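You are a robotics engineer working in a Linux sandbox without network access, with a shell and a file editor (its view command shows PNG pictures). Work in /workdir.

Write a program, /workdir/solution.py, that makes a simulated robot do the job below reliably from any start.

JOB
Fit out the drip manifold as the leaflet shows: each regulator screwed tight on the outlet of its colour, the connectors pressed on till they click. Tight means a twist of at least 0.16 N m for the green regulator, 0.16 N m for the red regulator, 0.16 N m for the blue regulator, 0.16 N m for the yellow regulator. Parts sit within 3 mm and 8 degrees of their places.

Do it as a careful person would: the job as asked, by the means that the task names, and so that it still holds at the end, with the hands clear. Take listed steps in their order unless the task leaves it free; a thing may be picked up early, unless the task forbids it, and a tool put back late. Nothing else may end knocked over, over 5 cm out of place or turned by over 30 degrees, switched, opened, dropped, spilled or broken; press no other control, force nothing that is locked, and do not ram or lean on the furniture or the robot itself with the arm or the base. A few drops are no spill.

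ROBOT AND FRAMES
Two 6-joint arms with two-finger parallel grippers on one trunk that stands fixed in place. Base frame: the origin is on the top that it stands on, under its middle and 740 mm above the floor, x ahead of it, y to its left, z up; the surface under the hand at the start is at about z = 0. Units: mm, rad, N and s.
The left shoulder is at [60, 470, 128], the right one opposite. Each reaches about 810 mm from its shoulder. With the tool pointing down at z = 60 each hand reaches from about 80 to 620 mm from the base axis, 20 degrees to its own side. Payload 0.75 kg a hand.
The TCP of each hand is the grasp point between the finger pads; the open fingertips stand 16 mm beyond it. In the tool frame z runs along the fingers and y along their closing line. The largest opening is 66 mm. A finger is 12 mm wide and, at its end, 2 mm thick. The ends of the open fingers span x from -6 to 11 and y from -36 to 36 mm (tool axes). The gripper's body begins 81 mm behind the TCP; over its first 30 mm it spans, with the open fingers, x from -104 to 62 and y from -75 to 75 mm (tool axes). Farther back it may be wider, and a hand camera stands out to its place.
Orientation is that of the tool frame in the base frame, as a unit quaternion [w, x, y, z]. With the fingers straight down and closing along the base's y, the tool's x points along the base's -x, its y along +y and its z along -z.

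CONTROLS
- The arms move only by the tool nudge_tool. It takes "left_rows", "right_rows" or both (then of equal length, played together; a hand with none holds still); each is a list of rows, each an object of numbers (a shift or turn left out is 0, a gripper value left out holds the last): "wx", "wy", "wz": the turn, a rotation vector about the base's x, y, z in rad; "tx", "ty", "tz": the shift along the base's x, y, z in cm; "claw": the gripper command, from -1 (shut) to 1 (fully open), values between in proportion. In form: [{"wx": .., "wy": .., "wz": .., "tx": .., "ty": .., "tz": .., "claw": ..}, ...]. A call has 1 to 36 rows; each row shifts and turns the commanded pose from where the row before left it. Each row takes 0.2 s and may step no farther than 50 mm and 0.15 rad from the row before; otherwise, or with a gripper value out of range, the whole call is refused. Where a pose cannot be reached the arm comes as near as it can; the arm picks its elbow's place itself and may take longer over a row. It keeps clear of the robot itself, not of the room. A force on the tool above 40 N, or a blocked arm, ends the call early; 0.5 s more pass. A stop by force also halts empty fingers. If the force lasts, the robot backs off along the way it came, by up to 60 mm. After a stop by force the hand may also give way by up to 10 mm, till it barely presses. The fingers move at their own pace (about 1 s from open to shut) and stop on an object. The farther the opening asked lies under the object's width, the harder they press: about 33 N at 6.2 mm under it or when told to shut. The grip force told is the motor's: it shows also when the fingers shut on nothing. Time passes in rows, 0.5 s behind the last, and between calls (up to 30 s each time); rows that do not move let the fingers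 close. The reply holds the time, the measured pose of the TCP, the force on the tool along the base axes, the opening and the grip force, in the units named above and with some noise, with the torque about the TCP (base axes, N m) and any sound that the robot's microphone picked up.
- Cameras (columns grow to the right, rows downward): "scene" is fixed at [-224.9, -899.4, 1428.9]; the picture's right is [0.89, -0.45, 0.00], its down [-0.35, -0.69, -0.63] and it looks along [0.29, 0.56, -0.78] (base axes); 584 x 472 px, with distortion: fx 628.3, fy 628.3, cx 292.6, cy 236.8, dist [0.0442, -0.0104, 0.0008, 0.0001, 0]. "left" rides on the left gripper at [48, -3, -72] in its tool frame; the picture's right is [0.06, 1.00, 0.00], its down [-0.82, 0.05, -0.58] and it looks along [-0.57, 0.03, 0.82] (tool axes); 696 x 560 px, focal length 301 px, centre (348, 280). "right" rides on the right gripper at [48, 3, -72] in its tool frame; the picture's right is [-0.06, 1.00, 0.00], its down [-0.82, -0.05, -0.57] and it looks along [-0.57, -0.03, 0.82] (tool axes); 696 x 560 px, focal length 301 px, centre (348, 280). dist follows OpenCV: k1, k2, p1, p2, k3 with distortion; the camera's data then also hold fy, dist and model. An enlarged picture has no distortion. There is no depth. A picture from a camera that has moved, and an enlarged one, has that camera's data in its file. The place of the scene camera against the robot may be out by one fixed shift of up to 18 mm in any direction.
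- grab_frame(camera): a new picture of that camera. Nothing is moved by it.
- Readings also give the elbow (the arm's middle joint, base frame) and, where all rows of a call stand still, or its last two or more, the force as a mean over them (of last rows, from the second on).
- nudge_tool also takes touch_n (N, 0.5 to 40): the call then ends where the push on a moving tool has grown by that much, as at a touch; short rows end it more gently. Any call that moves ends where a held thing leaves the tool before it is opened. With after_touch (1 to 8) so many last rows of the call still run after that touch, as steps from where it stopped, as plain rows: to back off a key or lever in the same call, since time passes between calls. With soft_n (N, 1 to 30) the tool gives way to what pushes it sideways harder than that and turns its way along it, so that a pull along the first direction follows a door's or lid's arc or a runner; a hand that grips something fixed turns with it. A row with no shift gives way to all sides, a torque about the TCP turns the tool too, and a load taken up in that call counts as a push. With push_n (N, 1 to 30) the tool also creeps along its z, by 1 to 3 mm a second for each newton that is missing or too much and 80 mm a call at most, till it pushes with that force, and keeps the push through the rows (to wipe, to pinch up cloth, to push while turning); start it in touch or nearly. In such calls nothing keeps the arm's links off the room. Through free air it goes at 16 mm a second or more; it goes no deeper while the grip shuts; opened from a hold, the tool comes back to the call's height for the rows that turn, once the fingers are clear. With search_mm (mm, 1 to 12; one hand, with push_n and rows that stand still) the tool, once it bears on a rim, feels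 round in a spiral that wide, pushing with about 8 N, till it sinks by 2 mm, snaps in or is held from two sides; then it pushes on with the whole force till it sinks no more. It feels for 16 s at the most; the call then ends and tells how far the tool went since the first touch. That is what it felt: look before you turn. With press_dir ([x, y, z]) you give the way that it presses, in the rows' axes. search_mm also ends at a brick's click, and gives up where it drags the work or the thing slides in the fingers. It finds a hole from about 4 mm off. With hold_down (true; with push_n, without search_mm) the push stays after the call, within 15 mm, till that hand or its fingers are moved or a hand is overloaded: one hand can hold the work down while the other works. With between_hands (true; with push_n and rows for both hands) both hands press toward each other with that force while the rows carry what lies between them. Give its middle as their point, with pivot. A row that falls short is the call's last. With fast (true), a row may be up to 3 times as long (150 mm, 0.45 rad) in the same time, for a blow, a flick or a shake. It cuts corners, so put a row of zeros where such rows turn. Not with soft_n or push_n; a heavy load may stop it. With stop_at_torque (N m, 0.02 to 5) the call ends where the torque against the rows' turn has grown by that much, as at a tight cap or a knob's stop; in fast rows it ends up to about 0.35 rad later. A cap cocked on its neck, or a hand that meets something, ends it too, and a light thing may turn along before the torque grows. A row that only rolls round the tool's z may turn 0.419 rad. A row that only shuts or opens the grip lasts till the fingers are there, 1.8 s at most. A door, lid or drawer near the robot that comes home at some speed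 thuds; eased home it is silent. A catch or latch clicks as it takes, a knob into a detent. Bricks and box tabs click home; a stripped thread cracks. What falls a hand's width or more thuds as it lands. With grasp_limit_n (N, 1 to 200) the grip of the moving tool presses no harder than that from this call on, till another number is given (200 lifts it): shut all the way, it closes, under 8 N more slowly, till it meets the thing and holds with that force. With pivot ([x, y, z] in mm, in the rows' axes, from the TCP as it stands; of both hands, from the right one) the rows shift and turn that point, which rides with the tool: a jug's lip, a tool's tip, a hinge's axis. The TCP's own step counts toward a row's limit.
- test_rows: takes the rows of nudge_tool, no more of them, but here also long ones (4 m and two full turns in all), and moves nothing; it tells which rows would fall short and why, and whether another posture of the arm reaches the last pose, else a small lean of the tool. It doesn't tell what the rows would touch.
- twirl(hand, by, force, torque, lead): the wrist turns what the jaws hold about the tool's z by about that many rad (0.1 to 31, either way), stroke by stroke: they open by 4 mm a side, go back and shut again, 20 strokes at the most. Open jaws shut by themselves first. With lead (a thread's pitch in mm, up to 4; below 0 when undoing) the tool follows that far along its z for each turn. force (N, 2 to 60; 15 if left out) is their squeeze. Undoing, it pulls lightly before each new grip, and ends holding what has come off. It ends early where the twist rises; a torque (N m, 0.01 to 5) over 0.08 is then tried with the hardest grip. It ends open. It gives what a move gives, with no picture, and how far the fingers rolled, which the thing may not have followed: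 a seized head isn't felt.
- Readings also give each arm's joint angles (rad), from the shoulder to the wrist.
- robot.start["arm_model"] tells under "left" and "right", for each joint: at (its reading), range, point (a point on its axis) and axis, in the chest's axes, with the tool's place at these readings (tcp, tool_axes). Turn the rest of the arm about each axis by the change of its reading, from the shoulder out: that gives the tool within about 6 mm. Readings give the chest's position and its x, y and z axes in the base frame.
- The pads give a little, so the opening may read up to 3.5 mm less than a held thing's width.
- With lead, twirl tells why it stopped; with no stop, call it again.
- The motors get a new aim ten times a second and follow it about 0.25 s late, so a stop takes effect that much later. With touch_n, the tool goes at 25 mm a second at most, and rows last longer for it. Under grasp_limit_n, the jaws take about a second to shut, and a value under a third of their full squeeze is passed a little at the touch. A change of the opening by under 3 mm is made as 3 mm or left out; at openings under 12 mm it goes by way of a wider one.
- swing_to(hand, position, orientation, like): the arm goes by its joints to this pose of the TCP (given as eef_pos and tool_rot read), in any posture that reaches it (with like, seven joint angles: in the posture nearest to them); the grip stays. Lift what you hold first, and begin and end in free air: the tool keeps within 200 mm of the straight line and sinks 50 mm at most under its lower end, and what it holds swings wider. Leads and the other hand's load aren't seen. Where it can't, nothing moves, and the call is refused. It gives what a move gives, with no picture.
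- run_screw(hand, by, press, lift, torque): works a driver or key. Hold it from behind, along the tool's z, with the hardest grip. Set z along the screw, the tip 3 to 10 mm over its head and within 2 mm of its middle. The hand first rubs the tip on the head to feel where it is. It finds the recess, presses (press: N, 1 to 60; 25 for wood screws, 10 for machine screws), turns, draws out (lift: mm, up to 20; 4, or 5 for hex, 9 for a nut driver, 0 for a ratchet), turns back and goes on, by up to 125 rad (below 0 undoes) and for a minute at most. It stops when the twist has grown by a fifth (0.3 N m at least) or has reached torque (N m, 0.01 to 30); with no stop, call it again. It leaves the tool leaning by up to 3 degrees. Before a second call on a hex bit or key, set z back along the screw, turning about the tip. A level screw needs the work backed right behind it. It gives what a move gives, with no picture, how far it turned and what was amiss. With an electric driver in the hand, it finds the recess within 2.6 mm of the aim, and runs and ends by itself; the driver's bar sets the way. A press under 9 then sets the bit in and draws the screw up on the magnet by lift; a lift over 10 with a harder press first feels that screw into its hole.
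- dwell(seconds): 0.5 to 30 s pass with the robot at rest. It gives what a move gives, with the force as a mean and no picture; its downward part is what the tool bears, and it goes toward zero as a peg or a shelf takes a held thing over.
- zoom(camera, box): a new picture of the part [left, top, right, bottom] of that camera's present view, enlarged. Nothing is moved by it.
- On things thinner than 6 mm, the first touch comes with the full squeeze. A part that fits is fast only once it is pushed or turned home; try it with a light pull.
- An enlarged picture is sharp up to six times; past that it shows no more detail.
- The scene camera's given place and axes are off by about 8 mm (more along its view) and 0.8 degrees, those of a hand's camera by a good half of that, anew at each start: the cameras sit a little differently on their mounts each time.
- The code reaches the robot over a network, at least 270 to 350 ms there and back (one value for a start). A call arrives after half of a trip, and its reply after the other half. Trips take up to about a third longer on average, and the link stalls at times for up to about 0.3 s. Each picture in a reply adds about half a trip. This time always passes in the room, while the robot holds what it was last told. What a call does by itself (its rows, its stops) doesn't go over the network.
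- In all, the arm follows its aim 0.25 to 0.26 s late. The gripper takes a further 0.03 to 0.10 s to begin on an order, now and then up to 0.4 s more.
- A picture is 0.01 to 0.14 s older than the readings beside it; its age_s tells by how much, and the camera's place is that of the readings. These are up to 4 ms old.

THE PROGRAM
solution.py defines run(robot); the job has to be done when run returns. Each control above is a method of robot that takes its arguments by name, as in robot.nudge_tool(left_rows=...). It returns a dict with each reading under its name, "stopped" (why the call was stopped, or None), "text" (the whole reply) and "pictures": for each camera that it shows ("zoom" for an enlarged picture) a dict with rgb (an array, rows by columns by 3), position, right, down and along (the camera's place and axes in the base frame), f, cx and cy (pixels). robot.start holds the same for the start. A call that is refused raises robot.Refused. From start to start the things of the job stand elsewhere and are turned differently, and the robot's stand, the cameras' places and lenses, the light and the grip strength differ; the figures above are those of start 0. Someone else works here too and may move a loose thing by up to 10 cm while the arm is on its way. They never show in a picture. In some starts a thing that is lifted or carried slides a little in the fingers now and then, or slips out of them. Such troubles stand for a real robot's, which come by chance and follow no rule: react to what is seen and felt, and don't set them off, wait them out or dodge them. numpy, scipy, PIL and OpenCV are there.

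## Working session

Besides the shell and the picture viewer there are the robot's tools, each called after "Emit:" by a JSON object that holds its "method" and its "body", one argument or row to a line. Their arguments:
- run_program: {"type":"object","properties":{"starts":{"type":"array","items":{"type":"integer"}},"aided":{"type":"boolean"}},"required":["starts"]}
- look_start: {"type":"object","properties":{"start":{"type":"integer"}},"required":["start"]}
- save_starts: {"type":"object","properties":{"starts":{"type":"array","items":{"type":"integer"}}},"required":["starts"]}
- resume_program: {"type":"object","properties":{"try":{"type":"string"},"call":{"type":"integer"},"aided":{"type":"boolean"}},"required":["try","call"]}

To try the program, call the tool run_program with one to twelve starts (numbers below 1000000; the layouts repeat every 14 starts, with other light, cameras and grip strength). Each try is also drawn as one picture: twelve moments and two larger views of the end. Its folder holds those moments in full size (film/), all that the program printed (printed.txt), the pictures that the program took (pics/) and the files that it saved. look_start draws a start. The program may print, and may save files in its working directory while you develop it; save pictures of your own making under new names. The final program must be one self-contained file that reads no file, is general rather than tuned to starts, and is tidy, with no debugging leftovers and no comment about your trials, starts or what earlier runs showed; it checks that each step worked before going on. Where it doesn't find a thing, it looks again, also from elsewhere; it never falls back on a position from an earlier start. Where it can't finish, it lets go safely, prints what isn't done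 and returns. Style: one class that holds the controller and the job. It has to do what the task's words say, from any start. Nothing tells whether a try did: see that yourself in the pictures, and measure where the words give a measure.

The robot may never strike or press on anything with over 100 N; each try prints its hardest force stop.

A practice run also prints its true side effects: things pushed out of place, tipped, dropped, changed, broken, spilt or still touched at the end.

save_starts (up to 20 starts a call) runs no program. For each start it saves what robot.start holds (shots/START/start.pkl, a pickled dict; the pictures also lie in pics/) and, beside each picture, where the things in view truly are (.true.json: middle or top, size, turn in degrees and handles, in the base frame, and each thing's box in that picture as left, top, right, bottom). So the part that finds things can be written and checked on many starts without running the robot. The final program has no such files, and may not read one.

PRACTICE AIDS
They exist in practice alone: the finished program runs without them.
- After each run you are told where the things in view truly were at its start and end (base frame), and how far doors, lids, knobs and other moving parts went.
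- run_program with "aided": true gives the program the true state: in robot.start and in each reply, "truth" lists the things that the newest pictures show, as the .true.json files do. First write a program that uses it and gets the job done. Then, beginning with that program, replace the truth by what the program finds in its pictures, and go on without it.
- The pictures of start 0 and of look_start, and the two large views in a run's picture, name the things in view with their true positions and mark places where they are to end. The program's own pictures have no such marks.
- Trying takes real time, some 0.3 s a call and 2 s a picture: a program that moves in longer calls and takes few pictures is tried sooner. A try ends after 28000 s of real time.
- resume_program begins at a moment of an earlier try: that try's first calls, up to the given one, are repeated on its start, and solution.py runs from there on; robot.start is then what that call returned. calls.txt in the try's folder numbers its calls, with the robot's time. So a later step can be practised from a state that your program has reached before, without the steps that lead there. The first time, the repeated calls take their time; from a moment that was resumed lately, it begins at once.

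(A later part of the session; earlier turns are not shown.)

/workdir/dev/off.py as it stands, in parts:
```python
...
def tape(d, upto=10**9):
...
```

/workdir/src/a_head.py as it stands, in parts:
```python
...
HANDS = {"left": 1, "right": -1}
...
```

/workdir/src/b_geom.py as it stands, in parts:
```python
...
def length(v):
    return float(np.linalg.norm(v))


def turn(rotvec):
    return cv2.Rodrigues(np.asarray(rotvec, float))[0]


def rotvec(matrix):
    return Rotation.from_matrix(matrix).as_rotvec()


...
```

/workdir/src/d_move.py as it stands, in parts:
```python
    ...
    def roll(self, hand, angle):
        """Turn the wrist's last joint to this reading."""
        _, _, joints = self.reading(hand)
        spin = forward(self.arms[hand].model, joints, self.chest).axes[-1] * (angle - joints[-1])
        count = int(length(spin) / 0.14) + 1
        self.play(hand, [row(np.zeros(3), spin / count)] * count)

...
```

```bash
cd /workdir; cat > dev/t11.py <<'E'
exec(open('/workdir/dev/off.py').read())
for run in sys.argv[1:]:
    T=tape(run); last=None; print('==',run)
    for n,(name,kw,r) in T.items():
        if not isinstance(r,dict) or 'left_eef_pos' not in r: continue
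        if name=='twirl':
            h=kw['hand']; a=np.array(last[h+'_eef_pos']); b=np.array(r[h+'_eef_pos'])
            print(n,h[0],'dt %.0f'%(r['t']-last['t']),'moved',b-a,'q6 %.2f>%.2f'%(last[h+'_joint angles'][-1],r[h+'_joint angles'][-1]),'gap %.0f>%.0f'%(last[h+'_finger_gap'],r[h+'_finger_gap']),'rolled',r['fingers rolled'],'strokes',r.get('strokes'),'F',r[h+'_contact_force'][2],(r['stopped'] or '')[:30])
            txt=r['text']
        last=r
print(txt)
E
python3 dev/t11.py 011_start{1,10,6,9} | sed -e 's/  */ /g' | cut -c1-200
```

```text
== 011_start1
419 r dt 69 moved [0.7 0.5 7.3] q6 1.16>2.52 gap 33>66 rolled 5.288 strokes 4 F 0.9 
421 r dt 42 moved [ 1.1 -1. 0.6] q6 2.52>1.07 gap 66>51 rolled 7.994 strokes 4 F -1.3 
423 r dt 43 moved [-0.7 1. -6.1] q6 1.07>-0.37 gap 51>51 rolled 7.994 strokes 5 F -1.3 
426 r dt 15 moved [ 1.5 -0.3 -0.2] q6 -0.37>-0.70 gap 51>50 rolled 0.489 strokes 2 F -0.6 the twist at the wrist rose to
462 l dt 58 moved [-0.1 -0.2 9.7] q6 1.14>-2.34 gap 33>66 rolled 7.994 strokes 4 F 0.4 
465 l dt 72 moved [ 1. 2. -1.3] q6 -2.35>-2.66 gap 66>66 rolled 6.632 strokes 4 F 0.5 
469 l dt 54 moved [-0.4 0.9 -5.6] q6 -2.67>-1.63 gap 66>50 rolled 7.313 strokes 6 F -0.5 the twist at the wrist rose to
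535 r dt 41 moved [ 0.8 0.7 -2.6] q6 1.07>-0.38 gap 33>51 rolled 7.994 strokes 5 F 0.9 
538 r dt 31 moved [-0.3 -0.4 -7.3] q6 -0.38>1.31 gap 51>55 rolled 7.994 strokes 4 F -1.8 
540 r dt 39 moved [ 2.5 1.1 -3.7] q6 1.31>0.39 gap 55>55 rolled 6.266 strokes 4 F -0.8 the twist at the wrist rose to
577 l dt 43 moved [ 0.2 -3.3 -1.5] q6 1.04>-0.71 gap 33>66 rolled 7.994 strokes 4 F -0.8 
581 l dt 37 moved [ 1.1 -0.3 -2.3] q6 -0.72>-2.42 gap 66>66 rolled 7.994 strokes 4 F -0.8 
583 l dt 38 moved [ 0.7 1.3 -1.4] q6 -2.42>-1.37 gap 66>54 rolled 5.498 strokes 4 F 0.1 the twist at the wrist rose to
== 011_start10
391 l dt 70 moved [ 2.7 2.2 -8. ] q6 1.11>-2.95 gap 33>66 rolled 5.096 strokes 5 F -0.8 
396 l dt 67 moved [ 1.8 3.8 -7.5] q6 -2.95>-2.57 gap 66>66 rolled 2.793 strokes 3 F -0.3 
400 l dt 62 moved [ -4.5 3.5 -24.8] q6 -2.56>-2.53 gap 66>66 rolled 4.52 strokes 3 F -0.9 
404 l dt 66 moved [-0.1 0.3 3.5] q6 -2.53>-2.73 gap 66>66 rolled 7.243 strokes 4 F -1.0 
407 l dt 32 moved [-0.9 2.2 1.8] q6 -2.73>-1.44 gap 66>66 rolled 2.147 strokes 3 F 0.7 the twist at the wrist rose to
472 r dt 61 moved [ 0.5 -0.1 -0.2] q6 1.14>1.76 gap 33>50 rolled 7.994 strokes 8 F 0.6 
474 r dt 40 moved [-0.2 0.1 -3. ] q6 1.76>0.32 gap 50>51 rolled 7.994 strokes 4 F -0.2 
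476 r dt 55 moved [ 1.6 0.8 -7.8] q6 0.32>-2.54 gap 51>50 rolled 6.178 strokes 6 F -0.3 the twist at the wrist rose to
515 l dt 51 moved [ 0.2 -1.8 7.3] q6 1.03>-0.66 gap 33>66 rolled 7.994 strokes 4 F -0.2 
518 l dt 46 moved [-1. 2.6 -9.2] q6 -0.66>-0.78 gap 66>66 rolled 7.994 strokes 4 F -1.6 
521 l dt 53 moved [ 1.1 -2. -8.5] q6 -0.79>0.21 gap 66>66 rolled 6.213 strokes 5 F -1.3 the twist at the wrist rose to
== 011_start6
441 r dt 71 moved [ 3.9 -4.2 -1.3] q6 1.09>3.05 gap 33>66 rolled 3.264 strokes 5 F -0.2 
446 r dt 69 moved [-0.9 -2.4 -3.5] q6 3.05>2.61 gap 66>66 rolled 1.763 strokes 4 F 0.6 
450 r dt 65 moved [ 1.7 -3.3 -1.7] q6 2.62>3.04 gap 66>66 rolled 2.321 strokes 4 F 0.3 
454 r dt 70 moved [ -0.4 -0.4 -20.5] q6 3.05>2.65 gap 66>66 rolled 4.887 strokes 5 F 0.3 
456 r dt 74 moved [ 3.3 -2.1 -6.4] q6 2.65>2.66 gap 66>66 rolled 6.283 strokes 5 F 0.5 
460 r dt 39 moved [-9.8 6.3 -5.4] q6 2.68>1.73 gap 66>54 rolled 3.246 strokes 4 F 0.0 the twist at the wrist rose to
497 l dt 55 moved [ 1.5 -0.9 1.5] q6 1.07>-2.01 gap 33>50 rolled 7.994 strokes 7 F -0.2 
499 l dt 58 moved [-0.3 2.3 -3.2] q6 -2.01>-0.72 gap 50>66 rolled 7.994 strokes 4 F -0.6 
504 l dt 53 moved [ 1.1 -1. -6.6] q6 -0.73>0.26 gap 66>66 rolled 5.847 strokes 5 F 0.6 the twist at the wrist rose to
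594 l dt 43 moved [-0.4 -0.3 -8.8] q6 0.97>-1.61 gap 33>66 rolled 7.994 strokes 3 F 0.5 
598 l dt 57 moved [-0.8 -2.4 2.3] q6 -1.62>-0.31 gap 66>66 rolled 7.994 strokes 4 F 0.1 
603 l dt 32 moved [ 0. 1.1 -4. ] q6 -0.29>-1.99 gap 66>55 rolled 7.994 strokes 4 F 0.4 
606 l dt 37 moved [ 0.5 0.2 -1.8] q6 -1.99>-0.25 gap 55>55 rolled 5.114 strokes 4 F 0.5 the twist at the wrist rose to
== 011_start9
405 l dt 38 moved [ 2.3 -0.9 1.9] q6 1.14>-1.84 gap 33>51 rolled 7.994 strokes 5 F 0.9 
407 l dt 70 moved [ 0.5 -0.5 -14.3] q6 -1.84>-2.66 gap 51>66 rolled 5.637 strokes 4 F -1.5 
409 l dt 68 moved [-0.5 -2.7 10. ] q6 -2.66>-2.65 gap 66>66 rolled 1.745 strokes 3 F 0.7 
413 l dt 74 moved [ 0. 1.9 -23.5] q6 -2.67>-1.74 gap 66>55 rolled 6.51 strokes 8 F 1.2 the twist at the wrist rose to
499 l dt 42 moved [-0.1 -4.6 2.4] q6 1.07>-0.82 gap 36>66 rolled 7.994 strokes 4 F 1.7 
502 l dt 58 moved [-5.3 2.4 -1. ] q6 -0.83>-2.56 gap 66>66 rolled 7.994 strokes 4 F -0.3 
507 l dt 76 moved [ 0.7 -2.7 16.7] q6 -2.58>0.03 gap 66>66 rolled 6.405 strokes 5 F 0.1 the twist at the wrist rose to
t: 1139.0
left_eef_pos: [277.9, 77.1, 137.7]
left_tool_rot: [0.033, 0.501, 0.865, -0.01]
left_contact_force: [-0.1, -0.4, 0.1]
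left_mean force: [0.06, -0.06, 0.04]
left_ft_torque: [-0.08, -0.09, 0.01]
left_finger_gap: 65.7
left_finger_force: 0.1
left_joint angles: [1.072, 0.29, 0.0, 1.489, -0.017, 1.299, 0.026]
left_elbow: [127.9, 345.0, 398.8]
right_eef_pos: [236.9, -377.0, 222.7]
right_tool_rot: [0.004, -0.011, 1.0, 0.002]
right_contact_force: [0.0, -0.2, 0.6]
right_mean force: [0.0, 0.0, -0.14]
right_ft_torque: [0.0, 0.0, 0.01]
right_finger_gap: 65.9
right_finger_force: 0.1
right_joint angles: [0.483, -0.536, 0.0, 2.087, -0.002, 1.581, 0.461]
right_elbow: [-29.8, -517.0, 416.1]
chest position: [0.1, -0.1, 128.0]
chest axes: [[1.0, 0.0, 0.0], [0.0, 1.0, 0.0], [0.0, 0.0, 1.0]]
fingers rolled: 6.405
strokes: 5
stopped: the twist at the wrist rose to the torque asked for
```

```bash
cd /workdir; cat > dev/t12.py <<'E'
exec(open('/workdir/dev/off.py').read())
for run in sys.argv[1:]:
    T=tape(run); last=None; print('==',run)
    cmd={}
    for h in HANDS: cmd[h]=[np.array(T[0][2][h+'_eef_pos']),Rotation.from_quat(np.roll(T[0][2][h+'_tool_rot'],-1)).as_matrix()]
    tw=0
    for n,(name,kw,r) in T.items():
        if not isinstance(r,dict) or 'left_eef_pos' not in r: continue
        if name=='twirl': tw=1
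        if name=='nudge_tool':
            h='left' if 'left_rows' in kw else 'right'; rows=kw[h+'_rows']
            sh=sum(np.array([x.get(k,0) for k in ('tx','ty','tz')]) for x in rows)*10; sp=sum(np.array([x.get(k,0) for k in ('wx','wy','wz')]) for x in rows)
            for x in rows: cmd[h][1]=turn([x.get(k,0) for k in ('wx','wy','wz')])@cmd[h][1]
            cmd[h][0]=cmd[h][0]+sh
            a=np.array(last[h+'_eef_pos']); b=np.array(r[h+'_eef_pos']); R=lambda q:Rotation.from_quat(np.roll(q[h+'_tool_rot'],-1)).as_matrix()
            if length(sh)==0 and length(sp)>0.5:
                print(n,h[0],'roll %.2f'%length(sp),'moved',b-a,'tilt',(R(r)[:2,2]-R(last)[:2,2])*57.3,'dq',(np.array(r[h+'_joint angles'])-last[h+'_joint angles'])*1000)
            if not tw and n%25==0 and run==sys.argv[1]: print('   ',n,h[0],'cmd-meas',cmd[h][0]-b,rotvec(cmd[h][1]@R(r).T)*57.3)
        last=r
E
python3 dev/t12.py 011_start{1,10} | sed -e 's/  */ /g' | cut -c1-200
```

```text
== 011_start1
 25 r cmd-meas [-1.28 -3.41 -5.87] [-0.88 0.11 0.25]
 50 l cmd-meas [-0.92 -0.9 10.53] [-1.18 0.02 -0.03]
 100 l cmd-meas [ 0.02 -2.67 0.78] [0.1 0.44 0.45]
 125 r cmd-meas [0.43 4.4 2.22] [0.32 0.78 0.14]
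 175 l cmd-meas [ 2.84 -1.28 9.69] [-1. -0.75 0.41]
 200 r cmd-meas [ 2.51 2. -6.06] [-1.03 -0.5 -0.29]
 225 r cmd-meas [ 3.42 2.22 -2.77] [-0.8 -0.81 -0.15]
 250 l cmd-meas [ 0.32 -0.98 -4.42] [ 0.63 0.73 -0. ]
 275 r cmd-meas [ 3.72 2.59 -4.06] [ 0.95 0.62 -0.06]
 300 r cmd-meas [ 1.56 4.53 -2.64] [-1.01 -0.72 -0.04]
 375 l cmd-meas [ 0.72 -0.57 -4.71] [ 0.56 0.43 -0.05]
 400 r cmd-meas [ 1.99 3.33 -0.71] [-0.06 1.05 -0.24]
433 r roll 1.86 moved [ 1. -1.4 1.4] tilt [ 0.64 -1.61] dq [ 3. 16. 0. -31. -20. 35. 1863.]
476 l roll 2.78 moved [-2. 0.7 10.1] tilt [-0.77 3.38] dq [ 11. 42. 0. -97. -15. 116. 2788.]
548 r roll 0.68 moved [ 0.7 -0.4 3. ] tilt [ 0.97 -0.69] dq [ 7. -1. 0. -7. -19. 8. 679.]
590 l roll 2.42 moved [-1.1 0. 8.8] tilt [-0.28 3.21] dq [ 14. 28. 0. -66. -23. 88. 2431.]
== 011_start10
415 l roll 2.54 moved [-0.9 -0.7 0.8] tilt [-0.28 1.97] dq [ 7. 43. 0. -77. -11. 70. 2538.]
486 r roll 3.69 moved [-0.8 -0.1 12. ] tilt [-2.48 -2.25] dq [ -7. 42. 0. -105. 21. 121. 3683.]
531 l roll 0.81 moved [-0.1 0.8 6.2] tilt [1.62 1.07] dq [ 14. -1. 0. -14. -33. 19. 820.]
```

```bash
cd /workdir; wc -l src/*; cat src/a_head.py; cat src/b_geom.py
```

```text
   99 src/a_head.py
  302 src/b_geom.py
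  497 src/c_est.py
  189 src/d_move.py
  244 src/e_job.py
   19 src/exp.py
    8 src/full.py
  117 src/z_dev.py
 1475 total
"""Fit out the drip manifold: strainers, collars, regulators, then hose connectors.

The arms' readings are some millimetres and degrees off, so one Kalman filter holds the errors of
both arms, the cameras' mounts and the poses of all things.  Each picture corrects it by fitting
the things' outlines to the edges that it shows.  Lengths are in mm, angles in rad.
"""
from types import SimpleNamespace as Record

import cv2
import numpy as np
from scipy.spatial.transform import Rotation

HANDS = {"left": 1, "right": -1}
OTHER = {"left": "right", "right": "left"}
JOINTS = [0, 1, 3, 4, 5, 6]
COLOURS = ("green", "red", "blue", "yellow")
UP = np.array([0.0, 0.0, 1.0])
EYE = np.eye(3)
POINTING_DOWN = np.diag([-1.0, 1.0, -1.0])
TIP = 16.0        # from the TCP to the fingertips
WRIST = 200.0     # from the TCP back to the wrist's centre
STRETCH = 590.0   # from the shoulder to the wrist's centre, at the most
POLE = 65.0       # radius of the foot of the robot's trunk
BOARD = 9.0       # top of the board over the table
TOUCH = 5.0       # N beyond the joints' friction that count as a touch
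PITCH = 1.8       # of the outlets' threads
TWIST = 0.25      # N m to which a regulator is tightened
PROOF_TWIST = 0.2   # N m that it then has to resist
GOOD_MATCH = 0.42   # share of an outline that must lie on edges for it to be trusted
FOUND_MATCH = 0.5   # for a thing to count as found anew
CLEAR_MATCH = 0.7   # and for no other pose to be worth trying

# An arm's unknowns, with their spreads: joint offsets, sag of shoulder and elbow, shift of the
# stand, what is left over at the tool (it fades as the arm moves on), and the camera's mount.
OFFSETS, SAG, STAND, SLACK, MOUNT = (slice(0, 6), slice(6, 8), slice(8, 11), slice(11, 17),
                                     slice(17, 23))
ARM_SPREAD = np.r_[0.03, 0.015, 0.015, [0.06] * 3, [0.015] * 2, [8.0] * 3,
                   [0.5] * 3, [0.003] * 3, [5.0] * 3, [0.008] * 3]

# Profiles of the round things, from the foot up.  A row: radius, height, fillet, how its circle
# shows (1 as a silhouette, 2 as a change of colour too), and whether the wall above it shows.
PROFILES = {
    "strainer": [(0, 0.4, 0, 0, 0), (8.0, 0.4, 1, 1, 1), (7.9, 3, 0, 2, 0), (7.3, 3.1, 0, 0, 0),
                 (7.3, 26.5, 0, 0, 0), (7.8, 26.6, 0, 2, 1), (8.0, 30.6, 0, 1, 0),
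                 (6.55, 32.2, 0, 1, 0), (0, 32.2, 0, 0, 0)],
    "collar": [(10, 0, 0, 0, 0), (12.4, 0, 1, 1, 1), (12.4, 11.6, 1.2, 1, 0),
               (8.7, 12.4, 1.2, 1, 0), (8.7, 0, 1, 1, 0), (10, 0, 0, 0, 0)],
    "regulator": [(0, 0.25, 0, 0, 0), (17.6, 0.25, 0.5, 1, 1), (18.25, 22.25, 0.5, 1, 0),
                  (17.1, 22.35, 0, 0, 1), (16.85, 45.5, 1, 1, 0), (15.2, 46.5, 0, 2, 0),
                  (15.5, 49.6, 1, 1, 0), (7.8, 49.6, 0, 0, 1), (7.6, 61.9, 0, 0, 0),
                  (8.3, 62.0, 0, 2, 0), (8.2, 65.1, 0, 2, 0), (7.65, 65.2, 0, 0, 1),
                  (7.75, 66.7, 0, 1, 0), (6.0, 68.5, 0, 1, 0), (0, 68.5, 0, 0, 0)],
    "connector": [(0, 0.1, 0, 0, 0), (14.2, 0.1, 0.3, 1, 1), (14.7, 17.4, 0, 1, 0),
                  (12.95, 20.6, 0, 2, 1), (13.3, 32.6, 0, 1, 0), (6.25, 35, 0, 0, 1),
                  (6.6, 51, 0, 1, 1), (5.2, 56.6, 0, 1, 0), (0, 56.6, 0, 0, 0)],
    "outlet": [(0, -0.3, 0, 0, 0), (17.15, -0.3, 1.5, 1, 1), (17.15, 7.65, 1.5, 1, 0),
               (12.9, 6.85, 0, 2, 1), (12.85, 21, 1.5, 1, 0), (9.25, 23.2, 1.5, 1, 0),
               (9, 1, 0, 0, 0), (0, 1, 0, 0, 0)],
}

RIBBED = ("regulator", "connector")     # their outlines aren't quite round

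# The manifold's frame lies on the board under its middle; y runs along the pipe.
OUTLETS = np.array([[0.0, y, 60.0] for y in (120, 40, -40, -120)])
LABEL = np.array([-47.55, 0.0, -41.7])          # middle of a label, from its outlet
LABEL_FRAMES = ((9.6, 30.1), (4.7, 25.2))       # half sizes of its coloured and its white field
PIPE_HEIGHT, PIPE_RADIUS = 37.0, 24.0
PLATE = ((-62, -180, 0), (48, 180, 18))         # opposite corners of the manifold's foot plate
PIPE = ((-20, -200, 20), (20, 200, 56))         # and of a box that its pipe fills

# A finger as half-spaces n . (x, y outward from the pad, z) <= limit, and its three clearest edges.
FINGER_NORMALS = np.array([[0, 0, 1], [0, 0, -1], [0, -1, -0.1], [0, 1, 0.46], [1, 0, 0.19],
                           [-1, 0, 0.37]])
FINGER_LIMITS = np.array([16.0, 81.0, -1.6, 9.1, 11.8, 7.3])
FINGER_EDGES = (((8.75, 0, 16), (-1.4, -0.11, 15.8), 10),
                ((-1.4, -0.11, 15.8), (-18.26, 4.61, -30), 30),
                ((13.71, 14, -11.24), (8.34, 1.68, 16.23), 20))

# Per kind of part, in the leaflet's order: the colour that gives it away, with the height and size
# of that patch; the grip (fingertips over the foot, offset along the tool's x, width, opening asked
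# for, squeeze); and over the outlet's origin, the top of what it goes onto, its foot when it has
# been put on, and its foot when it is home.
KINDS = {
    "strainer": Record(colour="white", patch=(31, 15), tips=22.0, offset=3.0, width=16, shut=0,
                       squeeze=10, mouth=22.5, rest=2.5, seat=1.3),
    "collar": Record(colour="red", patch=(8, 27), tips=3.0, offset=3.0, width=25, shut=22,
                     squeeze=6, mouth=33.5, rest=22.7, seat=22.4),
    "regulator": Record(colour=None, patch=(22, 42), tips=26.0, offset=0.0, width=34, shut=0,
                        squeeze=25, mouth=35.0, rest=15.0, seat=9.5),
    "connector": Record(colour="dark", patch=(25, 40), tips=23.5, offset=2.0, width=26, shut=0,
                        squeeze=200, mouth=78.0, rest=62.0, seat=59.5),
}

# Viewpoints of the left hand (x, y, z, yaw), for a look at the middle and for a search of its side.
MANIFOLD_VIEWS = [(235, 130, 280, 0), (215, 190, 230, -0.45), (215, 50, 210, 0.25), (170, 150, 300, 0),
                  (330, 130, 280, 0), (300, 200, 280, -1.2), (420, 170, 240, 0)]
TABLE_VIEWS = [(250, 250, 230, 0), (340, 290, 220, 0.3), (420, 270, 220, 0)]


def unit(v):
    return v / np.maximum(np.linalg.norm(v, axis=-1, keepdims=True), 1e-12)


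def length(v):
    return float(np.linalg.norm(v))


def turn(rotvec):
    return cv2.Rodrigues(np.asarray(rotvec, float))[0]


def rotvec(matrix):
    return Rotation.from_matrix(matrix).as_rotvec()


def between(a, b):
    """The least rotation that takes direction a to direction b."""
    cross = np.cross(a, b)
    return turn(unit(cross) * np.arctan2(length(cross), a @ b))


def circle(count):
    """So many level directions, all round."""
    angles = np.arange(count) * 2 * np.pi / count
    return np.c_[np.cos(angles), np.sin(angles), 0 * angles]


def downward(yaw):
    return turn(UP * yaw) @ POINTING_DOWN


def row(shift, spin):
    return dict(zip(("tx", "ty", "tz", "wx", "wy", "wz"), np.r_[shift / 10, spin].tolist()))


def claw(opening):
    return min(1.0, opening / 33 - 1)


def twists(point, axes):
    """Columns (v, w): shifts along the axes, then turns about them through the point."""
    return np.block([[axes, np.cross(point, axes.T).T], [np.zeros((3, 3)), axes]])


def forward(model, joints, chest):
    """Points on the joints' axes, these axes and the tool's pose, as the motors read them."""
    rot, shift, points, axes = EYE, np.zeros(3), [], []
    for j, angle in zip(JOINTS, joints):
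        point, axis = rot @ model["point"][j] + shift, unit(rot @ model["axis"][j])
        step = turn(axis * (angle - model["at"][j]))
        rot, shift = step @ rot, step @ (shift - point) + point
        points.append(point + chest)
        axes.append(axis)
    return Record(points=np.array(points), axes=np.array(axes),
                  tcp=rot @ model["tcp"] + shift + chest, rot=rot @ np.array(model["tool_axes"]).T)


def lathe(profile):
    """A solid of revolution: its profile, the walls' normals and a grid of what lies inside."""
    rows = np.array(profile, float)
    steps = np.diff(rows[:, :2], axis=0)
    radius, height = rows[:, :2].max(0)
    corners = np.c_[np.where(rows[:, 0] > 0, rows[:, 0], -3), rows[:, 1] + 2]
    grid = np.zeros((int(4 * height + 16), int(4 * radius + 8)), np.uint8)
    cv2.fillPoly(grid, [np.round(corners * 64).astype(np.int32)], 1, shift=4)
    inside = cv2.distanceTransform(grid, cv2.DIST_L2, 3) > 1.8 + 1.2 * rows[:, 2].max()
    shape = Record(rows=rows, normals=unit(np.c_[steps[:, 1], -steps[:, 0]]), inside=inside,
                   radius=radius, height=height)
    shape.samples = {step: profile_samples(shape, step) for step in (1.0, 1.5, 2.2, 3.2)}
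    return shape


def profile_samples(shape, step):
    """Places on the circles and on the walls of a shape where its outline may run."""
    circles, walls = [], []
    for k in range(1, len(shape.rows) - 1):
        corner, (fillet, mark, wall) = shape.rows[k, :2], shape.rows[k, 2:]
        below, above = shape.normals[k - 1], shape.normals[k]
        if mark:
            centre = corner - fillet * (below + above) / (1 + below @ above)
            convex = below[0] * above[1] - below[1] * above[0] > 0.05
            angles = np.linspace(-np.pi, np.pi, int(2 * np.pi * corner[0] / step), endpoint=False)
            circles += [(*centre, fillet, *below, *above, angle, mark, convex) for angle in angles]
        if wall:
            run = shape.rows[k + 1, :2] - corner
            places = np.arange(fillet + step / 2, length(run) - shape.rows[k + 1, 2], step)
            walls += [(*(corner + unit(run) * s), *above, side) for s in places for side in (1, -1)]
    return np.array(circles), np.array(walls)


def outline(shape, eye, step):
    """Points and tangents of a shape's edges as seen from the eye, all in the shape's frame."""
    circles, walls = shape.samples[min(shape.samples, key=lambda s: abs(s - step))]
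    distance = max(np.hypot(eye[0], eye[1]), 1e-6)
    below, above, angle = circles[:, 3:5], circles[:, 5:7], circles[:, 7]
    sight = unit(np.c_[distance * np.cos(angle) - circles[:, 0], eye[2] - circles[:, 1]])
    facing = np.c_[(sight * below).sum(1), (sight * above).sum(1)]
    rim = (facing.prod(1) < 0) & (circles[:, 9] > 0)
    grazing = np.c_[sight[:, 1], -sight[:, 0]]
    grazing *= np.sign((grazing * (below + above)).sum(1, keepdims=True))
    place = circles[:, :2] + circles[:, 2:3] * np.where(rim[:, None], grazing, unit(below + above))
    shown = rim | ((circles[:, 8] > 1) & (facing.min(1) > 0.12))
    cosine = (walls[:, 0] - walls[:, 3] * (eye[2] - walls[:, 1]) / walls[:, 2]) / distance
    sides = np.c_[walls[:, :2], walls[:, 4] * np.arccos(np.clip(cosine, -1, 1)),
                  -walls[:, 3], walls[:, 2], 0 * cosine]
    rows = np.r_[np.c_[place, angle, np.tile(UP, (len(angle), 1))][shown], sides[abs(cosine) < 0.98]]
    angle = rows[:, 2] + np.arctan2(eye[1], eye[0])
    out = np.c_[np.cos(angle), np.sin(angle), 0 * angle]
    return (rows[:, :1] * out + rows[:, 1:2] * UP,
            rows[:, 3:4] * out + rows[:, 4:5] * UP + rows[:, 5:6] * np.cross(UP, out))


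def straight_edges(edges):
    """Points and tangents along edges given as (one end, other end, number of points)."""
    points = [np.linspace(a, b, n + 2)[1:-1] for a, b, n in edges]
    tangents = [np.tile(unit(np.subtract(b, a)), (n, 1)) for a, b, n in edges]
    return np.concatenate(points), np.concatenate(tangents)


def label_edges(outlet):
    edges = []
    for x, y in LABEL_FRAMES:
        corners = outlet + LABEL + np.array([[x, y, 0], [-x, y, 0], [-x, -y, 0], [x, -y, 0]])
        edges += [(a, b, int(length(a - b) / 4)) for a, b in zip(corners, np.roll(corners, 1, 0))]
    return straight_edges(edges)


def finger_edges(gap):
    points, tangents = straight_edges(FINGER_EDGES)
    points[:, 1] += gap / 2
    return np.r_[points, points * [1, -1, 1]], np.r_[tangents, tangents * [-1, 1, -1]]


def behind_shape(shape, points, eye):
    """Which points the shape hides from the eye, all in the shape's frame."""
    rays = unit(eye - points)
    middle, reach = UP * shape.height / 2, np.hypot(shape.radius, shape.height / 2)
    nearest = ((middle - points) * rays).sum(1)
    near = np.linalg.norm(points + nearest[:, None] * rays - middle, axis=1) < reach
    near &= nearest > -reach
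    hidden = np.zeros(len(points), bool)
    if near.any():
        along = nearest[near, None] + np.arange(-reach, reach, 0.8)
        probes = points[near, None] + along[..., None] * rays[near, None]
        rows, columns = shape.inside.shape
        row = np.clip((4 * probes[..., 2] + 8).astype(int), 0, rows - 1)
        column = np.minimum((4 * np.hypot(probes[..., 0], probes[..., 1])).astype(int), columns - 1)
        hidden[near] = (shape.inside[row, column] & (along > 0.5)).any(1)
    return hidden


def behind_fingers(points, eye, gap, margin):
    """Which points the fingers hide from the eye, all in the tool's frame."""
    hidden = np.zeros(len(points), bool)
    for side in (1, -1):
        start = points * [1, side, 1] - [0, gap / 2, 0]
        room = FINGER_LIMITS + margin - start @ FINGER_NORMALS.T
        rate = ((eye - points) * [1, side, 1]) @ FINGER_NORMALS.T + 1e-9
        enter = np.where(rate < 0, room / rate, 0).max(1)
        leave = np.where(rate > 0, room / rate, 1).min(1)
        hidden |= enter < leave
    return hidden


def behind_pipe(points, eye):
    """Which points the pipe hides from the eye, all in the manifold's frame."""
    start = points[:, ::2] - [0, PIPE_HEIGHT]
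    rays = unit(eye[::2] - points[:, ::2])
    nearest = -(start * rays).sum(1)
    miss = np.linalg.norm(start + nearest[:, None] * rays, axis=1)
    return (nearest > 0) & (miss < PIPE_RADIUS) & (abs(points[:, 1]) < 200)


def project(camera, points):
    local = (points - camera.eye) @ camera.axes
    depth = np.maximum(local[..., 2], 1e-3)
    return camera.centre + camera.f * local[..., :2] / depth[..., None], depth


def cast(camera, pixels, height):
    """Where the rays through these pixels meet a level plane."""
    rays = np.c_[(pixels - camera.centre) / camera.f, np.ones(len(pixels))] @ camera.axes.T
    return camera.eye + rays * ((height - camera.eye[2]) / np.minimum(rays[:, 2], -1e-3))[:, None]


def edge_normals(camera, points, tangents):
    """Pixels of edge points, the edges' normals, and how far a twist shifts them along these."""
    pixels, depth = project(camera, points)
    along = unit(project(camera, points + 0.05 * tangents)[0] - pixels)
    normals = np.c_[along[:, 1], -along[:, 0]]
    slant = (normals * (pixels - camera.centre)).sum(1) / camera.f
    rate = np.c_[normals, -slant] * (camera.f / depth)[:, None] @ camera.axes.T
    return pixels, normals, np.c_[rate, np.cross(points, rate)]


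def sample(image, pixels):
    pixels = np.asarray(pixels, np.float32)
    return cv2.remap(image, pixels[..., 0], pixels[..., 1], cv2.INTER_LINEAR,
                     borderMode=cv2.BORDER_REPLICATE)


def opponent_colours(rgb):
    mix = np.array([[0.33, 0.33, 0.33], [0.8, -0.8, 0], [0.45, 0.45, -0.9]], np.float32)
    return cv2.transform(cv2.GaussianBlur(rgb.astype(np.float32), (0, 0), 0.8), mix)


def nearest_edges(image, pixels, normals, radius):
    """For each pixel: how far along its normal an edge lies, and how distinct that is (0 to 1)."""
    steps = np.arange(-radius - 1, radius + 1.01, 0.5)
    line = pixels[:, None] + steps[:, None] * normals[:, None]
    aside = (normals[:, ::-1] * [-1.3, 1.3])[:, None]
    profile = (sample(image, line - aside) + sample(image, line) + sample(image, line + aside)) / 3
    rise = np.linalg.norm(profile[:, 2:] - profile[:, :-2], axis=2)
    before, here, after, steps = rise[:, :-2], rise[:, 1:-1], rise[:, 2:], steps[2:-2]
    contrast = here / (profile[:, 2:-2, 0] + 35) * ((here >= before) & (here > after))
    best = np.arange(len(pixels)), (np.sqrt(contrast) * np.exp(-0.8 * (steps / radius) ** 2)).argmax(1)
    bend = np.minimum(before[best] - 2 * here[best] + after[best], -1e-6)
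    offset = steps[best[1]] + np.clip(0.25 * (before[best] - after[best]) / bend, -0.25, 0.25)
    return offset, np.clip(contrast[best] / 0.07, 0, 1) ** 2


def edge_tensor(image, scale):
    """The squares and the product of the resized picture's slopes, relative to its brightness."""
    small = cv2.resize(image, None, fx=scale, fy=scale, interpolation=cv2.INTER_AREA)
    small = cv2.GaussianBlur(small, (0, 0), 0.8)
    dx, dy = cv2.Sobel(small, -1, 1, 0), cv2.Sobel(small, -1, 0, 1)
    norm = (8 * (small[..., 0] + 35)) ** -2
    return [cv2.transform(a * b, np.ones((1, 3))) * norm for a, b in ((dx, dx), (dx, dy), (dy, dy))]


def edge_directions(image, scale):
    """Eight maps of the picture, resized: how much of an edge there is across each direction."""
    xx, xy, yy = edge_tensor(image, scale)
    maps = np.stack([np.sqrt(np.clip(c * c * xx + 2 * c * s * xy + s * s * yy, 0, 0.005))
                     for c, s, _ in circle(16)[:8].tolist()])
    return maps - maps.mean(0)


def busy_pixels(image, allowed, size):
    """The middles of patches of about this size with sharp edges in all directions, busiest first."""
    xx, xy, yy = edge_tensor(image, 1.0)
    weight = allowed * (xx + yy > 0.022 ** 2) / (xx + yy + 1e-9)
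    xx, xy, yy = (cv2.GaussianBlur(part * weight, (0, 0), size / 3) for part in (xx, xy, yy))
    busy = (xx + yy - np.hypot(xx - yy, 2 * xy)) / 2
    peaks = (busy == cv2.dilate(busy, np.ones((int(size) | 1,) * 2))) & (busy > 0.045)
    return np.argwhere(peaks)[np.argsort(-busy[peaks]), ::-1].astype(float)


def best_shift(maps, pixels, normals, radius):
    """The shift of an outline, within the radius, that lays it best on the edges; and its score."""
    every = slice(None, None, 1 + len(pixels) // 130)
    direction = np.round(np.arctan2(normals[every, 1], normals[every, 0]) * 8 / np.pi).astype(int) % 8
    u, v = np.round(pixels[every]).astype(int).T
    steps = np.arange(-int(radius), int(radius) + 1)
    rows = np.clip(v[:, None] + steps, 0, maps.shape[1] - 1)
    columns = np.clip(u[:, None] + steps, 0, maps.shape[2] - 1)
    score = maps[direction[:, None, None], rows[:, :, None], columns[:, None, :]].mean(0)
    score *= np.exp(-0.3 * (steps[:, None] ** 2 + steps ** 2) / radius ** 2)
    row, column = np.unravel_index(score.argmax(), score.shape)
    return np.array([steps[column], steps[row]], float), score.max()


def wood_colour(rgb):
    """The board's colour in this picture, or None where it shows too little of it."""
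    pixels = rgb[::4, ::4].reshape(-1, 3) + 1.0
    warm, yellow = np.log(pixels[:, :2] / pixels[:, 1:]).T
    wood = (abs(warm - 0.28) < 0.2) & (abs(yellow - 0.38) < 0.28) & (pixels[:, 0] > 120)
    return np.median(pixels[wood], axis=0) if wood.mean() > 0.06 else None


def colour_masks(rgb, wood):
    """Where the picture shows each of the colours that matter, judged against the board's."""
    logs = np.log((cv2.GaussianBlur(rgb, (0, 0), 0.8) + np.float32(8)) / (wood + 8).astype(np.float32))
    light, warm, yellow = logs.mean(2), logs[..., 0] - logs[..., 1], logs[..., 1] - logs[..., 2]
    standing_out = cv2.morphologyEx(logs[..., 2], cv2.MORPH_TOPHAT, np.ones((61, 61), np.uint8))
    return {"red": (warm > 0.3) & (yellow < 0.25),
            "green": (warm < -0.42) & (yellow > -0.05),
            "blue": (yellow < -0.55) & (warm < -0.2),
            "yellow": (yellow > 0.4) & (abs(warm) < 0.2),
            "white": (logs[..., 2] > 0.3) & (yellow < -0.16) & (standing_out > 0.3),
            "dark": (light < -0.6) & (yellow < -0.14) & (yellow > -0.55) & (warm < 0.03),
            "wood": (warm > -0.12) & (warm < 0.15) & (abs(yellow) < 0.2)}


def blobs(mask):
    """The convex hulls of a mask's patches, each with the number of pixels within its border."""
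    closed = cv2.morphologyEx(mask.astype(np.uint8), cv2.MORPH_CLOSE, np.ones((3, 3), np.uint8))
    borders = cv2.findContours(closed, cv2.RETR_EXTERNAL, cv2.CHAIN_APPROX_SIMPLE)[0]
    return [(cv2.convexHull(border)[:, 0].astype(float), cv2.contourArea(border))
            for border in borders if cv2.contourArea(border) > 20]


def footprint(camera, hull, height):
    """Middle, short side and long side of the rectangle round a blob laid on a level plane."""
    middle, sides, _ = cv2.minAreaRect(cast(camera, hull, height)[:, :2].astype(np.float32))
    return np.r_[middle, height], min(sides), max(sides)


SHAPES = {kind: lathe(profile) for kind, profile in PROFILES.items()}
```

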